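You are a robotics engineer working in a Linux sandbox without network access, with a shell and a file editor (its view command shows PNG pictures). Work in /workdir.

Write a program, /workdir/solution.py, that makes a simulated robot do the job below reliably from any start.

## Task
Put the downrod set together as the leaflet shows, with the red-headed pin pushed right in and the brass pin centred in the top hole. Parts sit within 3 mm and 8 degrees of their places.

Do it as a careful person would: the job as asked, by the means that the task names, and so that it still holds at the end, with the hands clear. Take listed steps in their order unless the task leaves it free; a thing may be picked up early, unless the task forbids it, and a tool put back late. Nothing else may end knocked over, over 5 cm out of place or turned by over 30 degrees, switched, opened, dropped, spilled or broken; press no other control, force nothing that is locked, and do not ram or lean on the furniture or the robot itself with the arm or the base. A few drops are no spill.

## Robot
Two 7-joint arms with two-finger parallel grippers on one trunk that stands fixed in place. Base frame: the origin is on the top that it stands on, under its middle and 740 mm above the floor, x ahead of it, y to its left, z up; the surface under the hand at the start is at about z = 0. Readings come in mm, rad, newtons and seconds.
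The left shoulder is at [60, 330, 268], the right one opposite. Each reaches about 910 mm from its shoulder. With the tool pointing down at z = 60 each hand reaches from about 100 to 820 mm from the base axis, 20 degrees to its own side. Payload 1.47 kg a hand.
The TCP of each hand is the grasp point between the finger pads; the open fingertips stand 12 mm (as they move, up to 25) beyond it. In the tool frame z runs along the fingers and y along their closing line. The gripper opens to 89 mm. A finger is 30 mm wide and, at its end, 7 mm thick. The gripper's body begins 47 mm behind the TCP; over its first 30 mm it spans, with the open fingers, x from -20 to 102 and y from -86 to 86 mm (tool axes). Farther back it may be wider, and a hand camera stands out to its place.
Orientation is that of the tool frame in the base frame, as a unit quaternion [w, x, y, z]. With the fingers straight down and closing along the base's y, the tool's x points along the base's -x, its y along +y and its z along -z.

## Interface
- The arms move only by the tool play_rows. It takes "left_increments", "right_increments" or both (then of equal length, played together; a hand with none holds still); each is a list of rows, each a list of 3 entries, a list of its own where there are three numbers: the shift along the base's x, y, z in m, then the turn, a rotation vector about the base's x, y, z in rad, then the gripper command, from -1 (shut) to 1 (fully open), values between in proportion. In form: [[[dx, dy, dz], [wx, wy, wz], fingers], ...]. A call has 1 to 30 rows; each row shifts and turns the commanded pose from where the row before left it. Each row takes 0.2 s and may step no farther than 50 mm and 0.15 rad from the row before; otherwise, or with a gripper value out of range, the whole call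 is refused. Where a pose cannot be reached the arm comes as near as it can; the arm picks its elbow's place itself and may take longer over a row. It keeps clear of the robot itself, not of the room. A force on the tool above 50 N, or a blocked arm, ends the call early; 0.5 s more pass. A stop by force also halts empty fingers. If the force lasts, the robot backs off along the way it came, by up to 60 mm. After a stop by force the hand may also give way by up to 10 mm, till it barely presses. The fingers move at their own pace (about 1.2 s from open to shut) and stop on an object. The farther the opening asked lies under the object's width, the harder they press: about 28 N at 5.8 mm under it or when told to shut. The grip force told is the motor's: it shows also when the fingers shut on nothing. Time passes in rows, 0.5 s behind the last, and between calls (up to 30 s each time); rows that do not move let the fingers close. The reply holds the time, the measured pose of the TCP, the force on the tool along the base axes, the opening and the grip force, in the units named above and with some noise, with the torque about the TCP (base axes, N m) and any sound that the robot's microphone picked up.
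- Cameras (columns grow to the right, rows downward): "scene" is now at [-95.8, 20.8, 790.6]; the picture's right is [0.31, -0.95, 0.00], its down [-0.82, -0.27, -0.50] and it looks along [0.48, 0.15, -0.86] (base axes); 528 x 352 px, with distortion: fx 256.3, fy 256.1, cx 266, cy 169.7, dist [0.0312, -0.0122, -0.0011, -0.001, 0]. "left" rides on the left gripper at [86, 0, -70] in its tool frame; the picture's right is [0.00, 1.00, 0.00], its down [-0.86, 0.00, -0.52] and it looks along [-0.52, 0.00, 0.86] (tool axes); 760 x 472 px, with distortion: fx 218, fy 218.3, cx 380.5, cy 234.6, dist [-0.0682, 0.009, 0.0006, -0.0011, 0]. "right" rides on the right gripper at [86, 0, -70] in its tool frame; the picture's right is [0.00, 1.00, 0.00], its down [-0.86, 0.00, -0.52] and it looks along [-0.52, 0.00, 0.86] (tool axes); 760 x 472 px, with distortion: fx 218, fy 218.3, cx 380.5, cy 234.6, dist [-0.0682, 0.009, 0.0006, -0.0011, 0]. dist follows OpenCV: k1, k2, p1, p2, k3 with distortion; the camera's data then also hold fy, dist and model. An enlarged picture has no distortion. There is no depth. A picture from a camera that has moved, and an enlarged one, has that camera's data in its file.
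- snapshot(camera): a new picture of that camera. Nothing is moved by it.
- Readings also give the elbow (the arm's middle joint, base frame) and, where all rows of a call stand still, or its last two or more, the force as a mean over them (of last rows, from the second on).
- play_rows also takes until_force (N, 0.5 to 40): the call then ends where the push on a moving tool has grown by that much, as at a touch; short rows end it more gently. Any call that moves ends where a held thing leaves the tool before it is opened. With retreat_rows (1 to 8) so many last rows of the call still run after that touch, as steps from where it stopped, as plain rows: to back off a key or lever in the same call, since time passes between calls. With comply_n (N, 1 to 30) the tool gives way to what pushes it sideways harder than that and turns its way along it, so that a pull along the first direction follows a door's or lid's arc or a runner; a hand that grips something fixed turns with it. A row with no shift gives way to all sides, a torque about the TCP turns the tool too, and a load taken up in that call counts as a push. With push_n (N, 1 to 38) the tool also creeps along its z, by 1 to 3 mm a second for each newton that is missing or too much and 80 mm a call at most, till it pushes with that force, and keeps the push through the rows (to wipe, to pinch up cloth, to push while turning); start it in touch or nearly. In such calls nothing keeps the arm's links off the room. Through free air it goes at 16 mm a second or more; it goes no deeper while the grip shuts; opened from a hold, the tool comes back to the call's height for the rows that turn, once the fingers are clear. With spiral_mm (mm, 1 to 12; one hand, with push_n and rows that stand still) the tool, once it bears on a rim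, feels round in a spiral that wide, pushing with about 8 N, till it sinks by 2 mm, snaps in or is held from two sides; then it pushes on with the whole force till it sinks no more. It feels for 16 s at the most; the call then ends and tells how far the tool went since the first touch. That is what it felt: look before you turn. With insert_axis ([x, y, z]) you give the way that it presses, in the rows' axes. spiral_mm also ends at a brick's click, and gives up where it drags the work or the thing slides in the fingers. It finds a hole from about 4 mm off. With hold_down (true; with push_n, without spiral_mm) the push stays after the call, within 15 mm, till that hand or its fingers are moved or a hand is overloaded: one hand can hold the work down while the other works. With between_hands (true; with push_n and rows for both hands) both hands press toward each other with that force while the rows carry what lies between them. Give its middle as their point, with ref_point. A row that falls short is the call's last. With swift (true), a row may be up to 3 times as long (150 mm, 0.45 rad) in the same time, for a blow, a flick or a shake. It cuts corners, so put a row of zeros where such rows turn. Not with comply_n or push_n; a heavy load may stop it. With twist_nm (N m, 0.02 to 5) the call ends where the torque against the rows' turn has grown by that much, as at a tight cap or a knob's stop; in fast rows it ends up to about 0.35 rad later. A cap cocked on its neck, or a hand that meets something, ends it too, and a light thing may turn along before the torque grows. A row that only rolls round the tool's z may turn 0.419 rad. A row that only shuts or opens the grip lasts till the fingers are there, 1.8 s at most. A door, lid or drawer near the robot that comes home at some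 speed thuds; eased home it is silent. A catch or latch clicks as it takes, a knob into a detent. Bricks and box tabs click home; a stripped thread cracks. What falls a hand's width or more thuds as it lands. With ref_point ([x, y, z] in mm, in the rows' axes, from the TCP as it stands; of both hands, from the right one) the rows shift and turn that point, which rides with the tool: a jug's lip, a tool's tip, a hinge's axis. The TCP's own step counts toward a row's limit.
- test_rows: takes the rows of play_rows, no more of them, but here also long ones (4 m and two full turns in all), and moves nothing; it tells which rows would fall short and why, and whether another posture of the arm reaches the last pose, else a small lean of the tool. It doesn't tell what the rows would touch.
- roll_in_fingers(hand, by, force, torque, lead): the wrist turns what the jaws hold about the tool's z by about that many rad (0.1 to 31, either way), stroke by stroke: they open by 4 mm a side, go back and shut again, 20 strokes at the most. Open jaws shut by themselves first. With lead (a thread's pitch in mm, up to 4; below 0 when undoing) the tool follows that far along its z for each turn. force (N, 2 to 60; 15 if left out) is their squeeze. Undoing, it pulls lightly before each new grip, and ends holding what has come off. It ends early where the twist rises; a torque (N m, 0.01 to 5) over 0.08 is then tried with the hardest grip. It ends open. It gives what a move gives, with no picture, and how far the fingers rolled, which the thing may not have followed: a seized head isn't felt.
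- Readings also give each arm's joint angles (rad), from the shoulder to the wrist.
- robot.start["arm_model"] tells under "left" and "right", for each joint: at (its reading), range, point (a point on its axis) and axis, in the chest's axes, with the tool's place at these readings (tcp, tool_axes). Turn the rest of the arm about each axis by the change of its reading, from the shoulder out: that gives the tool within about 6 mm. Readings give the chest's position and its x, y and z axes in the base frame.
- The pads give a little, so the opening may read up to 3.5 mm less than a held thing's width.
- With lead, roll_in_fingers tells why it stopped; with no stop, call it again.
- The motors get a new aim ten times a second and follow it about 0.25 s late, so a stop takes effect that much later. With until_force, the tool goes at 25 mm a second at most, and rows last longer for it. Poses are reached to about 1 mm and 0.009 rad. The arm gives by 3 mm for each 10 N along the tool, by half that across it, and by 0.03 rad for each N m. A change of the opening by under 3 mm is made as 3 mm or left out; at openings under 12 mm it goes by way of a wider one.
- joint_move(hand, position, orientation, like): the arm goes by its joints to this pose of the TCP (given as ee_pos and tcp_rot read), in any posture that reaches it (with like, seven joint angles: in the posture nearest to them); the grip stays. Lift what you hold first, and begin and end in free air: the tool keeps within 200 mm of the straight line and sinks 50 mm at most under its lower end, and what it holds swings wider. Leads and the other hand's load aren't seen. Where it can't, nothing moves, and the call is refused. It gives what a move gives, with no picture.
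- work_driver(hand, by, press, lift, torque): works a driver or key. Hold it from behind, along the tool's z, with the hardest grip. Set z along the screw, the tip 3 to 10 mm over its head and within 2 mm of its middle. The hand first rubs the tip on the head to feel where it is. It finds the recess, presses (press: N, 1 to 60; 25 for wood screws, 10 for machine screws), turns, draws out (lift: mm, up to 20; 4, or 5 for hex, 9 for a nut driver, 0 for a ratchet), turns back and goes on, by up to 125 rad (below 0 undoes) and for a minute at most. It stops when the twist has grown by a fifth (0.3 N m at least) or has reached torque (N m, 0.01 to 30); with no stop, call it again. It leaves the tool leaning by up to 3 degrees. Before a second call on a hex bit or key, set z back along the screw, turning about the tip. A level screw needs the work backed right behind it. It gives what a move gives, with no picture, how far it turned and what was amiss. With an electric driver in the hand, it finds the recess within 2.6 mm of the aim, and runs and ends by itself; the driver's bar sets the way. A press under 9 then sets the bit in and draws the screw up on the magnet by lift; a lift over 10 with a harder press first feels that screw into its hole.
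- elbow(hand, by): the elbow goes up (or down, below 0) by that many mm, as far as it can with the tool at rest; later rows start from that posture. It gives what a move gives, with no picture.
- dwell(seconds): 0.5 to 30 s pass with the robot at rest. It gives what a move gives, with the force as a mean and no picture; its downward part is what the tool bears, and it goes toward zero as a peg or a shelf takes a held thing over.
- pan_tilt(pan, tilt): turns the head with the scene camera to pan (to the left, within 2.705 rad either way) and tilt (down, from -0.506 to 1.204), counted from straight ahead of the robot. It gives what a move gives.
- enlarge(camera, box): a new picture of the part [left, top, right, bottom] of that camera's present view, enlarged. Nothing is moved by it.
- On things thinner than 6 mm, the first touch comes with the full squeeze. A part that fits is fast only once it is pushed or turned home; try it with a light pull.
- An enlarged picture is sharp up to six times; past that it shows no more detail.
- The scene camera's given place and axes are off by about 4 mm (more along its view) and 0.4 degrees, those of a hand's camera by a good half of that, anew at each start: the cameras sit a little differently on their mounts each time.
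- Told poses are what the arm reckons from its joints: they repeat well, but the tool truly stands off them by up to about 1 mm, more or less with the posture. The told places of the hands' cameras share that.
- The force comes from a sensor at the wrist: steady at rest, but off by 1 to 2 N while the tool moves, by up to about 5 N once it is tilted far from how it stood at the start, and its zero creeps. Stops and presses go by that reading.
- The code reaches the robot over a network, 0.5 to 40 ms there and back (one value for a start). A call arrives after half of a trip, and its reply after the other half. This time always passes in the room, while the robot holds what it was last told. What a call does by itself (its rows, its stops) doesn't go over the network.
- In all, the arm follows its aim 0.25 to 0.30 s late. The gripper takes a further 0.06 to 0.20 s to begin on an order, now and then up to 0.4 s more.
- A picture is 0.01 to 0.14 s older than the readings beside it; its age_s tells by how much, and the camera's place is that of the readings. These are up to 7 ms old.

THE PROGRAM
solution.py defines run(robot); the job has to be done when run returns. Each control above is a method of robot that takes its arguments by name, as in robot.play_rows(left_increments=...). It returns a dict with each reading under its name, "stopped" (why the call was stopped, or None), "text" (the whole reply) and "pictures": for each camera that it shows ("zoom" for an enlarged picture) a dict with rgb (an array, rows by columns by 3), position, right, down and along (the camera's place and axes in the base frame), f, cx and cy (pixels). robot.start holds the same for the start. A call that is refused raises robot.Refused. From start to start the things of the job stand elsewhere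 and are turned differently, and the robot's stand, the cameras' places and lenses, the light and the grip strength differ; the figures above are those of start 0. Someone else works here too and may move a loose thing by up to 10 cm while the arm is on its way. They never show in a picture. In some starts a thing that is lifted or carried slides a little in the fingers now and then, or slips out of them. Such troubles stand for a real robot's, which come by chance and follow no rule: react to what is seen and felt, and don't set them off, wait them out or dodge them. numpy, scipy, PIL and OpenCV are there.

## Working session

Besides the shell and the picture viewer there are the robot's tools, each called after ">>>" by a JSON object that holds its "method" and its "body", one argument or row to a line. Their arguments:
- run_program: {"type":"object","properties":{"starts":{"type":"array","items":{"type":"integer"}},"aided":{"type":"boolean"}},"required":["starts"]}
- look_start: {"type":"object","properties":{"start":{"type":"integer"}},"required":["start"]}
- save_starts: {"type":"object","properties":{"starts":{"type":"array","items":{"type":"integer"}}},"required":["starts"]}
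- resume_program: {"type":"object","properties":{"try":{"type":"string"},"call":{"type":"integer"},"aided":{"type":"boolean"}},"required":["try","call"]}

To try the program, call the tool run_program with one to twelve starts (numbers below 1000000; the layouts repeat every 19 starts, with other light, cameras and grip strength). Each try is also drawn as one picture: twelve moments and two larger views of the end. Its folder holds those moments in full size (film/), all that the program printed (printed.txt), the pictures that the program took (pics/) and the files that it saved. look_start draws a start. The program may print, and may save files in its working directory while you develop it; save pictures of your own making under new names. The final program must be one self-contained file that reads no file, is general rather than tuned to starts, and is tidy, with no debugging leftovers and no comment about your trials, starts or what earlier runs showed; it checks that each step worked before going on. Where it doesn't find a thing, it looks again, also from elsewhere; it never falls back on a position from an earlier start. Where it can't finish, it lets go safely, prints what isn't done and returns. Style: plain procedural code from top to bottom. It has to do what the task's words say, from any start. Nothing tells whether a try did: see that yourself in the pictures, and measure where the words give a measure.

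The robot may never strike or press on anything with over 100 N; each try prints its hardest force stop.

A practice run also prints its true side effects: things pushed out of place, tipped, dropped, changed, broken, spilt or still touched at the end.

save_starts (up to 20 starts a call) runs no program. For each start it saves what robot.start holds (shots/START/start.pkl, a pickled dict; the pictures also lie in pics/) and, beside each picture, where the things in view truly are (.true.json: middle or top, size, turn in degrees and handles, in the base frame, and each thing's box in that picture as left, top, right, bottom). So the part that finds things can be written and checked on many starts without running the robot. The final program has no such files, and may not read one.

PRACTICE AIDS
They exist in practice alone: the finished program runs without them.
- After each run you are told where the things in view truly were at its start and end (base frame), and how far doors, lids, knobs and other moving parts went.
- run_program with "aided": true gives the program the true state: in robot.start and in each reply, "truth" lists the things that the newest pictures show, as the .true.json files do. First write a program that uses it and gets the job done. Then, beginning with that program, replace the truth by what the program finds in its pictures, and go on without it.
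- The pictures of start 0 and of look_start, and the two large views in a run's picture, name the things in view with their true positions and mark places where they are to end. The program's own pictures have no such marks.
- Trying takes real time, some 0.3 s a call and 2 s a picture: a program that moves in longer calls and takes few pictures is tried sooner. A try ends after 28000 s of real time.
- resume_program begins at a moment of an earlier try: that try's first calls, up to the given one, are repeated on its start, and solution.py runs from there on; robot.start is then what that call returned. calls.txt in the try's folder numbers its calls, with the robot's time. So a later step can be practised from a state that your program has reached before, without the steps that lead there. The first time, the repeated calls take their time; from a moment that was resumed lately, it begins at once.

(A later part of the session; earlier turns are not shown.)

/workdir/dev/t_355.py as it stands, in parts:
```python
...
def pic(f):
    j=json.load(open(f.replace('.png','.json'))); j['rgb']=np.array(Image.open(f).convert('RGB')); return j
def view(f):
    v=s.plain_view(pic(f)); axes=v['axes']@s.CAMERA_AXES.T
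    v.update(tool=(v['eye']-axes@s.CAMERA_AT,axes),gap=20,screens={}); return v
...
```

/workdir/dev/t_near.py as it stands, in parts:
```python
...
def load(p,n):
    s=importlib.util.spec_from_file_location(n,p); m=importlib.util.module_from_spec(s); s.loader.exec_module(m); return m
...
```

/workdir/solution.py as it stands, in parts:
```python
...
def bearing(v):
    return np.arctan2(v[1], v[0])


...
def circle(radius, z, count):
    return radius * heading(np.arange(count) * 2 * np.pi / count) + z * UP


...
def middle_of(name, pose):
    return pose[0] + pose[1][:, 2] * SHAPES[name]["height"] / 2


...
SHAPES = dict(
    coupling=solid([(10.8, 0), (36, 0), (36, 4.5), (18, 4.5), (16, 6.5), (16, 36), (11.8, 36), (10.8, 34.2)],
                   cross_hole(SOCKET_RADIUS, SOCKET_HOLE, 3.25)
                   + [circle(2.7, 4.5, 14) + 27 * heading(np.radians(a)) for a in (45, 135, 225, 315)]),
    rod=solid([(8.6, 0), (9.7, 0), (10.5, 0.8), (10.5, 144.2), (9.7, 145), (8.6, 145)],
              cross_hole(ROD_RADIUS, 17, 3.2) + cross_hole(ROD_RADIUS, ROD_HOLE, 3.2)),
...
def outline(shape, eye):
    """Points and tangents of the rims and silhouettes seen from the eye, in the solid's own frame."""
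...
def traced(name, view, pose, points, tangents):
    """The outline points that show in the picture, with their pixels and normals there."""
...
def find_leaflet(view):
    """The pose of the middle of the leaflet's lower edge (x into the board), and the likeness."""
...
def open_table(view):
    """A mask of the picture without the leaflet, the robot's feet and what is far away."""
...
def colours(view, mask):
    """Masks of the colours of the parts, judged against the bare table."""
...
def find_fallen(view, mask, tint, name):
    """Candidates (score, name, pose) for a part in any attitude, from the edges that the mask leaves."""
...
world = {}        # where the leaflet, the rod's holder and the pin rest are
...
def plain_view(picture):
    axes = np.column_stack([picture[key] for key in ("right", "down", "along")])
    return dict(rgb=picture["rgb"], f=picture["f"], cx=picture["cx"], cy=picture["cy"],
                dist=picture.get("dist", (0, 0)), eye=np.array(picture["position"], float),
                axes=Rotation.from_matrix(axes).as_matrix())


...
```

View /workdir/runs/078_start387/film.png

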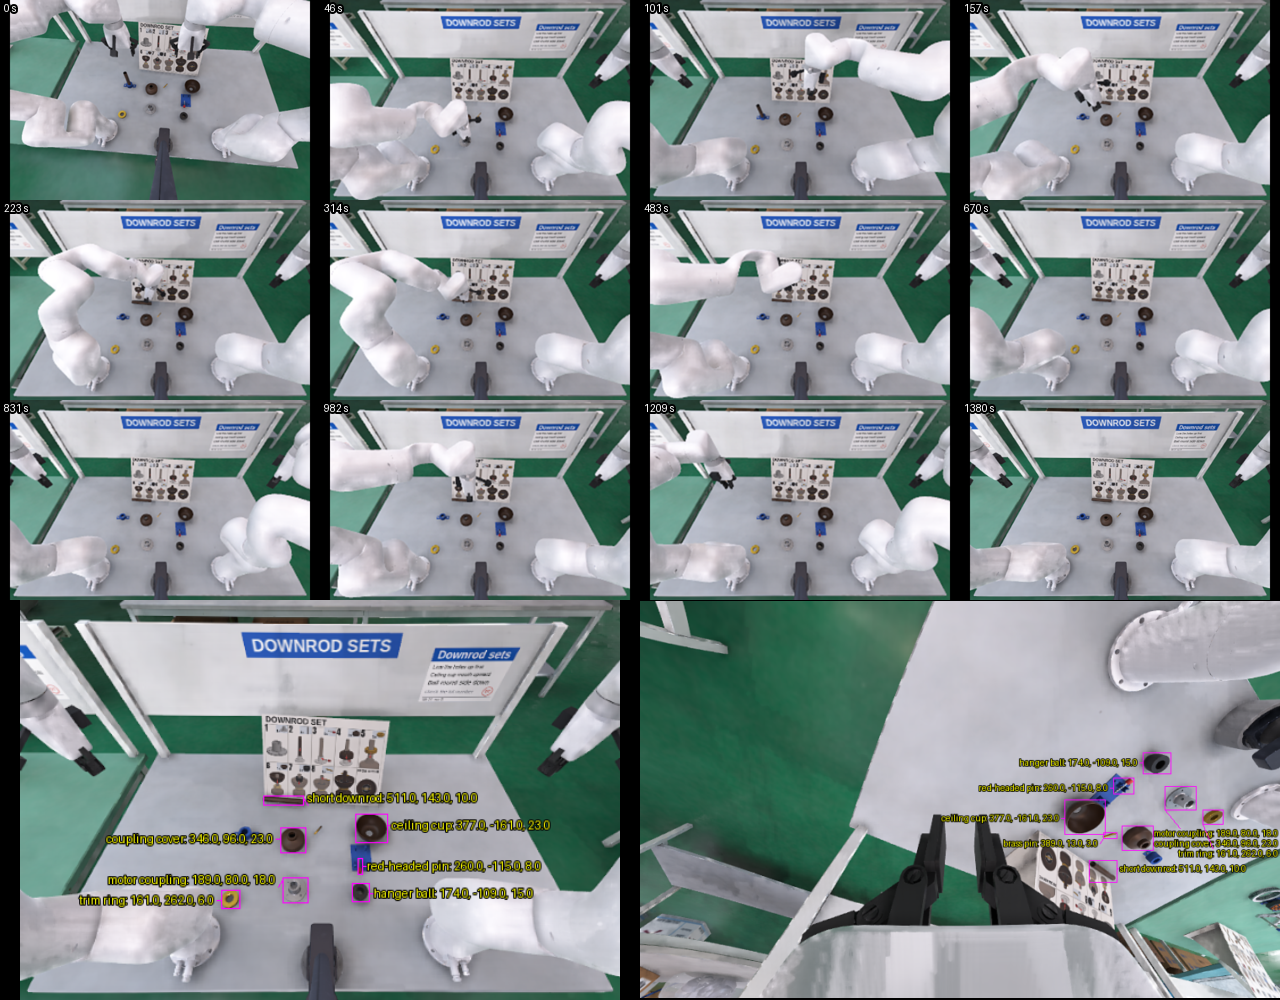

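View /workdir/runs/078_start388/film.png

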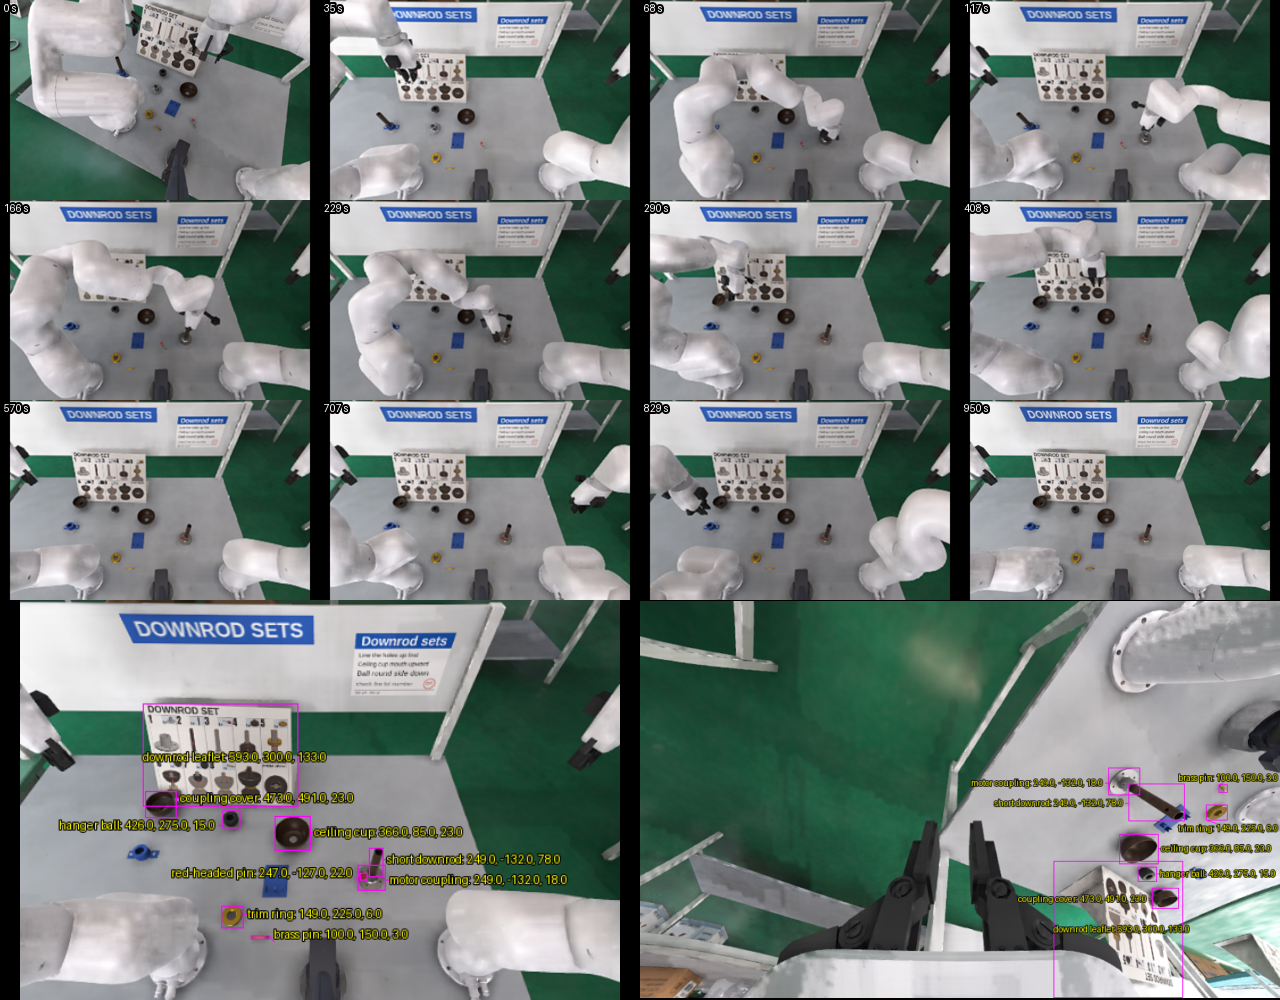

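```bash
cd /workdir && mkdir -p keep && for k in 387 388; do mkdir -p keep/$k; cp runs/078_start$k/pics/*_zoom.* keep/$k/; done; du -sh keep; python3 - <<'E'
import glob,json,re
for k in (387,388):
  print(k)
  for f in sorted(glob.glob(f'runs/078_start{k}/pics/*_zoom.json'),key=lambda f:int(f.split('/')[-1].split('_')[0])):
    n=int(f.split('/')[-1].split('_')[0])
    d=json.load(open(f))
    if (k==387 and 85<n<330) or (k==388 and 230<n<400): print(n,[round(x) for x in d['position']],round(d['f']),end=' | ')
  print()
E
```

```text
98M	keep
387
89 [272, 59, 330] 1275 | 95 [438, 174, 370] 369 | 96 [438, 174, 370] 1272 | 101 [445, 212, 269] 1042 | 111 [340, 69, 350] 369 | 115 [385, 7, 211] 369 | 116 [386, 7, 211] 610 | 120 [464, 0, 118] 460 | 123 [436, 28, 144] 451 | 131 [436, 28, 346] 369 | 135 [578, 143, 330] 369 | 138 [498, 228, 330] 369 | 142 [385, 27, 244] 369 | 143 [385, 27, 244] 696 | 146 [467, 266, 144] 451 | 151 [471, -5, 118] 460 | 161 [570, 140, 331] 369 | 164 [491, 226, 330] 369 | 168 [397, 26, 244] 369 | 169 [397, 26, 244] 699 | 173 [478, 265, 144] 453 | 183 [582, 140, 330] 369 | 187 [428, 271, 243] 369 | 188 [428, 271, 243] 700 | 191 [465, 21, 143] 451 | 202 [593, 140, 330] 369 | 205 [459, 301, 202] 369 | 206 [459, 301, 202] 569 | 216 [593, 141, 331] 369 | 220 [433, 272, 246] 369 | 221 [433, 272, 246] 703 | 224 [484, 267, 144] 453 | 229 [466, 21, 144] 452 | 239 [592, 141, 331] 369 | 243 [460, 300, 204] 369 | 244 [460, 300, 204] 569 | 254 [592, 141, 331] 369 | 257 [410, 24, 244] 369 | 258 [410, 24, 244] 701 | 262 [485, 266, 143] 451 | 271 [452, 113, 389] 369 | 275 [593, 140, 331] 369 | 278 [431, 272, 246] 369 | 279 [431, 272, 246] 702 | 283 [467, 21, 145] 453 | 294 [593, 141, 330] 369 | 299 [461, 301, 202] 369 | 300 [461, 301, 202] 565 | 309 [593, 142, 330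] 369 | 314 [428, -2, 226] 369 | 315 [428, -2, 226] 648 | 324 [595, 142, 330] 369 | 329 [516, 228, 329] 369 | 
388
234 [405, 443, 330] 369 | 238 [405, 272, 331] 369 | 242 [436, -1, 451] 369 | 246 [436, 279, 451] 369 | 252 [434, -281, 450] 369 | 255 [335, -121, 330] 369 | 261 [336, 120, 331] 369 | 267 [361, -411, 330] 369 | 273 [362, 409, 330] 369 | 276 [516, -121, 331] 369 | 279 [516, 119, 330] 369 | 285 [515, -401, 330] 369 | 292 [516, 400, 330] 369 | 298 [256, -36, 330] 369 | 306 [257, 205, 331] 369 | 314 [281, -325, 330] 369 | 320 [282, 494, 331] 369 | 323 [436, -35, 330] 369 | 327 [436, 205, 331] 369 | 334 [436, -315, 330] 369 | 342 [437, 484, 331] 369 | 349 [186, -105, 330] 369 | 356 [187, 103, 331] 369 | 363 [147, -33, 328] 369 | 371 [148, 175, 332] 369 | 374 [148, 175, 351] 369 | 378 [486, 357, 331] 369 | 381 [406, 443, 332] 369 | 386 [406, 272, 332] 369 | 390 [437, -1, 451] 369 | 393 [436, 280, 452] 369 | 399 [435, -282, 449] 369 | 
```

```bash
cd /workdir && python3 - <<'E'
from PIL import Image, ImageDraw
L=[(387,n) for n in (111,120,123,131,135,143,146,151,161,205,206,216)]+[(388,n) for n in (234,238,246,292,342,378)]
import glob
L+= [(388,int(f.split('/')[-1].split('_')[0])) for f in sorted(glob.glob('keep/388/2[12]?_zoom.png'))[-2:]]
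w,h=380,236; M=Image.new('RGB',(w*4,h*5))
for i,(k,n) in enumerate(L):
    t=Image.open(f'keep/{k}/{n:03d}_zoom.png').convert('RGB').resize((w,h)); ImageDraw.Draw(t).text((5,5),f'{k} {n}',fill='yellow'); M.paste(t,((i%4)*w,(i//4)*h))
M.save('pics/sheet.png')
E
sed -n '/^def leaflet_face/,/^def blot/p' src/c_vision.py; sed -n '1,/^def hole_evidence/p' src/c_vision.py
```

```text
def leaflet_face(u, v):
    """Points of the leaflet's face, u to the left and v up from the middle of its lower edge."""
    return np.stack([v * np.cos(LEAFLET_SLOPE), u, v * np.sin(LEAFLET_SLOPE)], -1)


def find_leaflet(view):
    """The pose of the middle of the leaflet's lower edge (x into the board), and the likeness."""
    dark = np.array([[".+#".index(c) for c in row] for row in LEAFLET_PRINT], float)
    row, column = (np.indices(dark.shape).reshape(2, -1) + 0.5) / np.array(dark.shape)[:, None]
    face = leaflet_face(LEAFLET_WIDTH * (0.5 - column), LEAFLET_FACE * (1 - row))
    wanted = unit(dark.mean() - dark.ravel())
    grey = view["rgb"].mean(2).astype(np.float32)
    middle, span = np.array([500.0, 0.0, 0.0]), np.array([300.0, 560.0, 1.2])
    for step, blur in ((16.0, 3.0), (4.0, 1.5)):
        image = cv2.GaussianBlur(grey, (0, 0), blur)
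        places = middle[:2] + block((-span[0], span[0]), (-span[1], span[1]), gap=step)
        results = []
        for yaw in middle[2] + np.arange(-span[2], span[2] + 1e-6, step / 160):
            seen = sample(image, project(view, np.insert(places, 2, 0, 1)[:, None] + face @ turn(UP * yaw).T))
            seen -= seen.mean(1, keepdims=True)
            likeness = seen @ wanted / np.hypot(np.linalg.norm(seen, axis=1), 100)
            results.append((likeness.max(), *places[likeness.argmax()], yaw))
        score, *middle = max(results)
        span = np.array([24.0, 24.0, 0.15])
    return (flat(middle), turn(UP * middle[2])), score


def blot(mask, view, points, margin):

# ---------------------------------------------------------------- outlines in pictures

def project(view, points):
    q = (points - view["eye"]) @ view["axes"]
    depth = np.maximum(q[..., 2], 1.0)
    x, y = q[..., 0] / depth, q[..., 1] / depth
    r2 = np.minimum(x * x + y * y, 4.0)
    scale = view["f"] * (1 + view["dist"][0] * r2 + view["dist"][1] * r2 * r2)
    return np.stack([x * scale + view["cx"], y * scale + view["cy"]], -1)


def on_plane(view, pixels, z):
    """Where the rays through these pixels of an enlarged picture meet the level z."""
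    ray = np.insert((pixels - [view["cx"], view["cy"]]) / view["f"], 2, 1.0, -1) @ view["axes"].T
    return view["eye"] + ray * (z - view["eye"][2]) / np.minimum(ray[..., 2:], -1e-3)


def in_picture(view, pixels, border=4):
    size = np.array(view["rgb"].shape[1::-1])
    return ((pixels >= border) & (pixels < size - border)).all(-1)


def sample(image, pixels):
    where = np.ascontiguousarray(pixels.reshape(-1, pixels.shape[-2], 2), np.float32)
    return cv2.remap(image, where, None, cv2.INTER_LINEAR).reshape(pixels.shape[:-1] + image.shape[2:])


def gradients(rgb, blur):
    image = cv2.GaussianBlur(np.sqrt(rgb.astype(np.float32) + 12), (0, 0), blur)
    gx, gy = cv2.Sobel(image, -1, 1, 0) * blur / 8, cv2.Sobel(image, -1, 0, 1) * blur / 8
    return np.dstack([(gx * gx).mean(2), (gx * gy).mean(2), (gy * gy).mean(2)])


def edge_across(gradient, nx, ny):
    across = gradient[..., 0] * nx * nx + 2 * gradient[..., 1] * nx * ny + gradient[..., 2] * ny * ny
    return np.sqrt(np.maximum(3 * across - 2 * (gradient[..., 0] + gradient[..., 2]), 0))


def edges(view, blur, pixels, normals):
    """How strong an edge with the given normal is at each pixel."""
    if blur not in view:
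        view[blur] = gradients(view["rgb"], blur)
    return edge_across(sample(view[blur], pixels), normals[..., 0], normals[..., 1])


def soft(strength):
    return strength / (strength + 0.15)


def behind(shape, points, eye, depth):
    """Which points (in the solid's own frame) the solid hides from the eye."""
    ray = points[:, None] + unit(eye - points)[:, None] * np.arange(0.6, depth, 0.6)[:, None]
    return (gap_to(shape, ray) < -0.5).any(1)


def screened(view, points, name):
    """Which points of the named thing are hidden by the fingers, their load or the parts already fitted."""
    hidden = np.zeros(len(points), bool)
    for screen, (origin, axes) in view["screens"].items():
        if screen != name:
            hidden |= behind(SHAPES[screen], (points - origin) @ axes, (view["eye"] - origin) @ axes, 150)
    tcp, axes = view["tool"]
    ray = (points - tcp) @ axes + ((view["eye"] - points) @ axes) * np.linspace(0, 0.95, 120)[:, None, None]
    back = fingertip(view["gap"]) + 1 - ray[..., 2]
    out = np.abs(ray[..., 1]) - view["gap"] / 2
    return hidden | ((np.abs(ray[..., 0]) < 17) & (back > 0) & (out > -0.6) & (out < 9 + 0.4 * back)).any(0)


def hole_rims(shape, eye):
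    """Points and tangents of the drillings that face the eye."""
    points = np.vstack(shape["holes"])
    tangents = np.vstack([unit(np.roll(rim, -1, 0) - np.roll(rim, 1, 0)) for rim in shape["holes"]])
    facing = (unit(points[:, :2]) * unit(eye[:2] - points[:, :2])).sum(1) > 0.4
    facing |= np.hypot(points[:, 0], points[:, 1]) > 20
    return points[facing], tangents[facing]


def outline(shape, eye):
    """Points and tangents of the rims and silhouettes seen from the eye, in the solid's own frame."""
    if "wires" in shape:
        return shape["wires"]
    corners = shape["profile"]
    sides = np.roll(corners, -1, 0) - corners
    normals = unit(sides[:, ::-1] * [1, -1])
    distance, azimuth = np.hypot(eye[0], eye[1]), bearing(eye)
    found = [hole_rims(shape, eye)] if shape["holes"] else []
    for (r, z), side, before, normal in zip(corners, sides, np.roll(normals, 1, 0), normals):
        if r > 0:
            t = np.linspace(0, 2 * np.pi, int(np.clip(4.2 * r, 24, 90)), endpoint=False)
            a, b = [n[0] * (distance * np.cos(t) - r) + n[1] * (eye[2] - z) > 0 for n in (before, normal)]
            t = azimuth + t[a | b if before @ normal < 0.8 else a != b]
            found.append((r * heading(t) + z * UP, heading(t + np.pi / 2)))
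        graze = normal[0] * r - normal[1] * (eye[2] - z)
        if normal[0] > 0 and abs(graze) < normal[0] * distance:
            count = int(np.ceil(np.linalg.norm(side) / 1.5))
            line = [r, z] + side * (np.arange(count)[:, None] + 0.5) / count
            for t in azimuth + np.array([1, -1]) * np.arccos(graze / (normal[0] * distance)):
                plane = np.array([heading(t), UP])
                found.append((line @ plane, np.tile(unit(side) @ plane, (count, 1))))
    points, tangents = [np.vstack(part) for part in zip(*found)]
    seen = ~behind(shape, points, eye, np.hypot(2 * shape["radius"], shape["height"]))
    return points[seen], tangents[seen]


def traced(name, view, pose, points, tangents):
    """The outline points that show in the picture, with their pixels and normals there."""
    placed, along = pose[0] + points @ pose[1].T, tangents @ pose[1].T
    pixels = project(view, placed)
    normals = unit(project(view, placed + 0.2 * along) - pixels)[:, ::-1] * [1, -1]
    end_on = np.abs((unit(placed - view["eye"]) * along).sum(1)) > 0.95
    shown = in_picture(view, pixels) & ~end_on & ~screened(view, placed, name)
    return points[shown], pixels[shown], normals[shown]


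def match(name, view, pose, reach):
    """Slides the outline by up to reach mm (or a pair: across, down) to its best place; pairs its points with edges."""
    points, pixels, normals = traced(name, view, pose, *outline(SHAPES[name], (view["eye"] - pose[0]) @ pose[1]))
    if len(points) < 12:
        return dict(points=points, normals=normals, target=pixels, weight=np.zeros(len(points)), score=0.0)
    span = np.maximum([2, 2], reach * view["f"] / np.linalg.norm(view["eye"] - pose[0] - pose[1] @ points.mean(0)))
    for blur in (4.0, 2.0, 1.0):
        if blur == 1 or span.max() >= 5 * blur:
            shifts = block(*zip(-span, span), gap=blur if blur > 1 else 0.7)
            scores = soft(edges(view, blur, pixels + shifts[:, None], normals)).mean(1)
            pixels, span = pixels + shifts[scores.argmax()], np.minimum(span, 2.5 * blur)
    steps = np.arange(-3, 3.01, 0.5)
    strength = edges(view, 1.0, pixels + steps[:, None, None] * normals, normals)
    peak = (strength[1:-1] >= strength[:-2]) & (strength[1:-1] > strength[2:])
    best = (peak * soft(strength[1:-1]) * np.exp(-steps[1:-1, None] ** 2 / 8)).argmax(0)
    low, top, high = [strength[best + k, np.arange(len(best))] for k in range(3)]
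    offset = steps[best + 1] + 0.25 * np.clip((high - low) / np.maximum(2 * top - low - high, 1e-6), -1, 1)
    return dict(points=points, normals=normals, target=pixels + offset[:, None] * normals,
                weight=soft(top) * peak[best, np.arange(len(best))], score=scores.max())


def misfit(pairs, view, pose):
    error = project(view, pose[0] + pairs["points"] @ pose[1].T) - pairs["target"]
    return (error * pairs["normals"]).sum(1) * pairs["weight"]


def fit(name, views, pose, spread, reach, frame=LEVEL, pivot=0.0):
    """The pose that best explains the pictures, and its score from 0 to 1.

    spread tells how far the pose may be off along and about the axes of frame; it turns about
    the point of its own z given by pivot."""
    spread = np.array(spread, float)
    x = np.zeros(np.count_nonzero(spread))

    def placed(x):
        change = np.zeros(6)
        change[spread > 0] = x * spread[spread > 0]
        axes = turn(frame @ change[3:]) @ pose[1]
        return pose[0] + frame @ change[:3] + (pose[1] - axes)[:, 2] * pivot, axes

    def errors(x):
        guess = placed(x)
        return np.hstack([0.5 * misfit(pairs, view, guess) for pairs, view in zip(found, views)] + [x])

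    for slide in (reach, reach / 2, np.minimum(reach / 4, 0.5), 0):
        found = [match(name, view, placed(x), slide) for view in views]
        x = least_squares(errors, x, loss="soft_l1", f_scale=0.5, max_nfev=10).x
    return placed(x), np.mean([pairs["score"] for pairs in found])


def hole_evidence(name, view, pose):
```

View /workdir/pics/sheet.png

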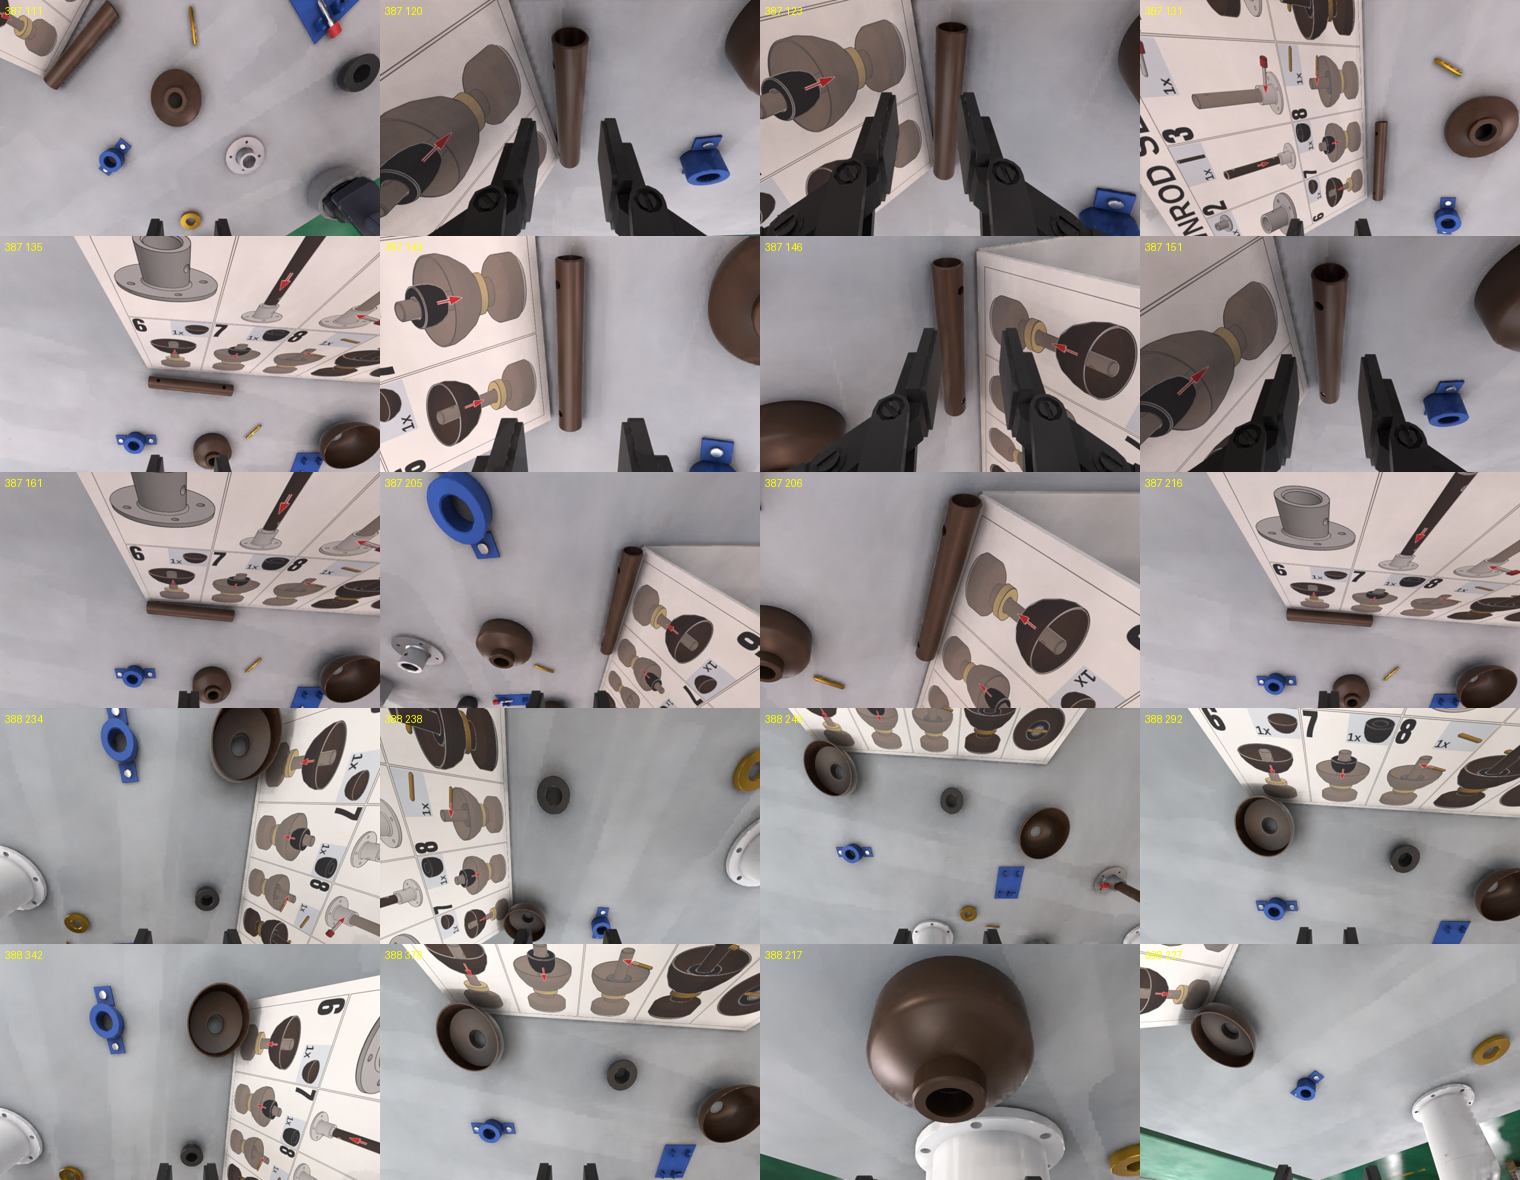

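```bash
cd /workdir && cat > dev/t_388.py <<'E'
import sys; args=sys.argv[2:]; sys.argv=sys.argv[:2]
sys.path.insert(0,'dev')
from t_355 import *
from multiprocessing import Pool
np.set_printoptions(precision=2,suppress=True,linewidth=200)
k,name=args[0],args[1]; ns=[int(a) for a in args[2:]]
fs=sorted(glob.glob(f'keep/{k}/*_zoom.png'),key=lambda f:int(f.split('/')[-1].split('_')[0]))
s.world['leaflet'],sc=s.find_leaflet(s.plain_view(pic(fs[0]))); print(s.world['leaflet'][0],np.degrees(s.bearing(s.world['leaflet'][1][:,0])),sc)
_any=s.any_attitude; got=[]
def any_(name,views,point,yaw,reach,hints=()):
    r=_any(name,views,point,yaw,reach,hints); got.append((point,r)); return r
s.any_attitude=any_
def one(n):
    got.clear(); v=view(f'keep/{k}/{n:03d}_zoom.png'); m=s.open_table(v); t=s.colours(v,m)
    m[cv2.dilate(t["blue"]|t.get("green",0), np.ones((11, 11), np.uint8)) > 0] = 0
    C=s.find_fallen(v,m,t['dark'],name); im=(v['rgb']*(0.5+0.5*m[...,None])).astype(np.uint8); im[...,2][t['dark']>0]=160
    txt=''
    for (c,_,p),(pt,(pp,raw)) in zip(C,got):
        txt+=f'\n   blob {pt[:2].round()} raw {raw:.2f} final {c:.2f} {s.middle_of(name,p).round()} {p[1][:,2]}'
        for u in s.traced(name,v,p,*s.outline(s.SHAPES[name],(v['eye']-p[0])@p[1]))[1]: cv2.circle(im,tuple(int(x) for x in u),1,(0,255,0),-1)
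    return n,txt,im
with Pool(4) as P: R=P.map(one,ns)
for n,r,_ in R: print(n,r)
Image.fromarray(np.vstack([np.hstack([x[2] for x in R[i:i+2]]) for i in (0,2)])).save('pics/t388.png')
E
python3 dev/t_388.py solution.py 388 cover 227 292 342 378; nproc
```

```text
[511.79 308.     0.  ] -2.8647889756540534 0.8766599929811915
227 
   blob [161. 223.] raw 0.41 final 0.08 [195. 228.  45.] [0.68 0.31 0.66]
292 
   blob [428. 271.] raw 0.33 final 0.16 [429. 279.  31.] [-0.01  0.26  0.96]
342 
   blob [425. 256.] raw 0.45 final 0.25 [436. 278.  46.] [-0.22  0.75  0.62]
   blob [156. 243.] raw 0.49 final 0.05 [156. 233.  27.] [ 0.21  0.32 -0.92]
   blob [122. 346.] raw 0.45 final 0.00 [115. 347.  28.] [ 0.54  0.39 -0.74]
378 
   blob [428. 273.] raw 0.34 final 0.23 [428. 290.  39.] [ 0.46 -0.11  0.88]
2
```

View /workdir/pics/t388.png

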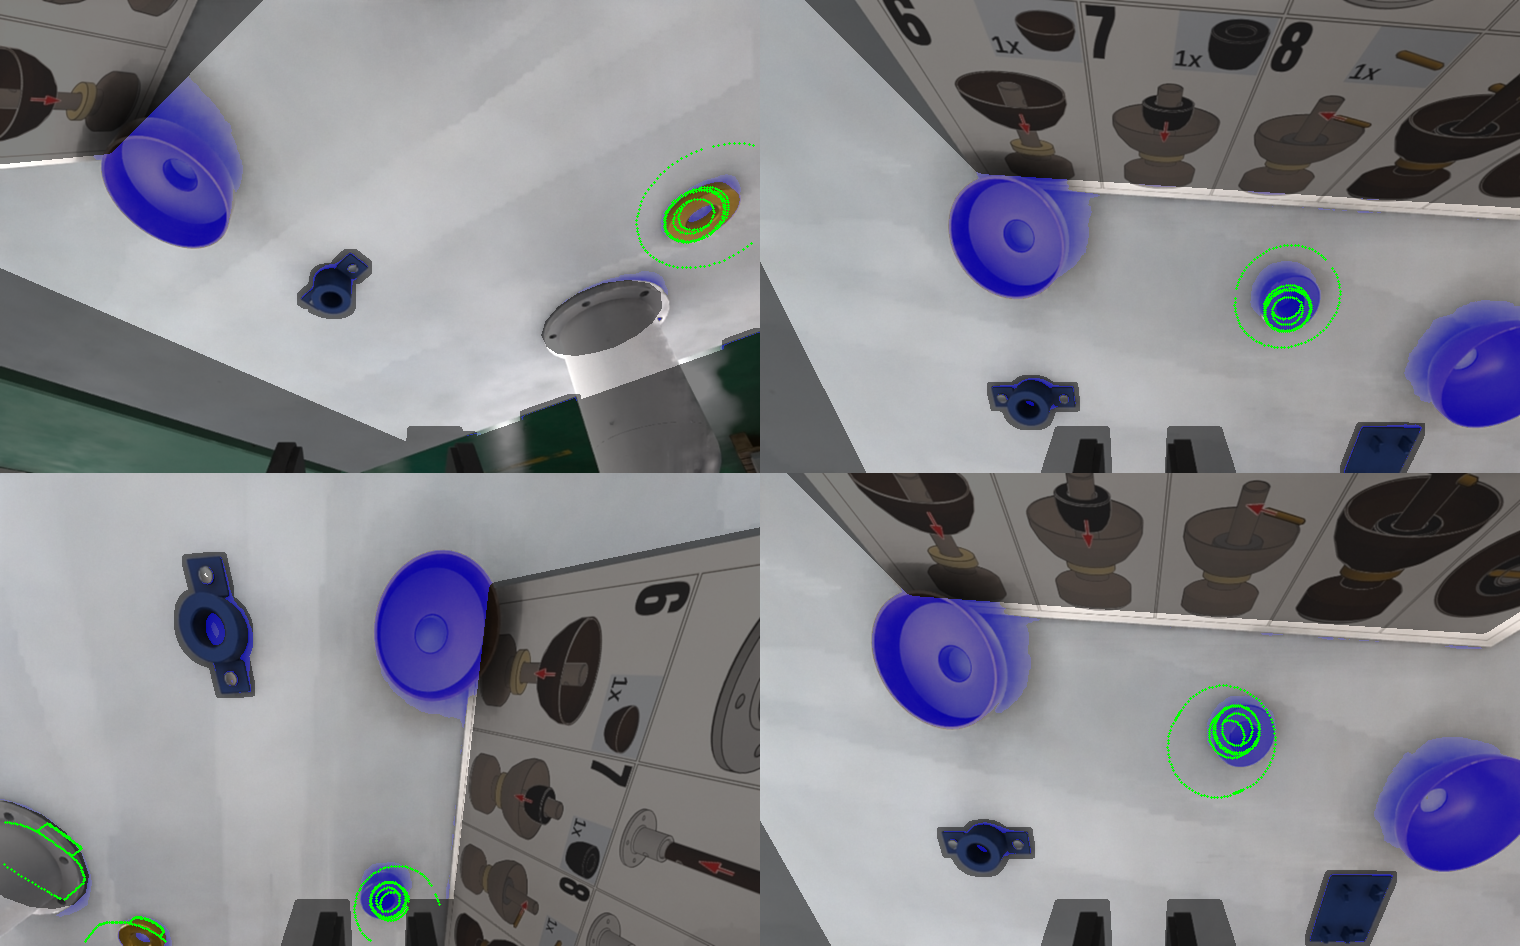

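```bash
cd /workdir && python3 - <<'E'
from PIL import Image
a=Image.open('keep/387/146_zoom.png').convert('RGB'); b=Image.open('keep/387/143_zoom.png').convert('RGB'); c=Image.open('keep/387/206_zoom.png').convert('RGB'); d=Image.open('keep/388/378_zoom.png').convert('RGB')
M=Image.new('RGB',(1520,944))
M.paste(a.crop((330,0,710,236)).resize((760,472),Image.LANCZOS),(0,0)); M.paste(b.crop((150,230,530,466)).resize((760,472),Image.LANCZOS),(760,0))
M.paste(c.crop((300,0,680,236)).resize((760,472),Image.LANCZOS),(0,472)); M.paste(d.crop((380,20,760,256)).resize((760,472),Image.LANCZOS),(760,472)); M.save('pics/edge.png')
E
cat shots/0/pics/*scene.true.json 2>/dev/null | python3 -c "
import json,sys
d=json.load(sys.stdin)
for t in (d if isinstance(d,list) else d.get('things',d)):
    if 'leaflet' in str(t): print(t)
" ; ls shots/0 shots/0/pics
```

```text
{'name': 'downrod leaflet', 'centre': [613.0, 196.0, 133.0], 'size': [420.0, 193.0, 265.0], 'yaw': -93.0, 'tilt': 0, 'foot_top_z': [0.0, 265.0], 'box': [222, 32, 352, 146]}
shots/0:
pics
start.pkl

shots/0/pics:
000_left.json
000_left.png
000_left.true.json
000_right.json
000_right.png
000_right.true.json
000_scene.json
000_scene.png
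000_scene.true.json
```

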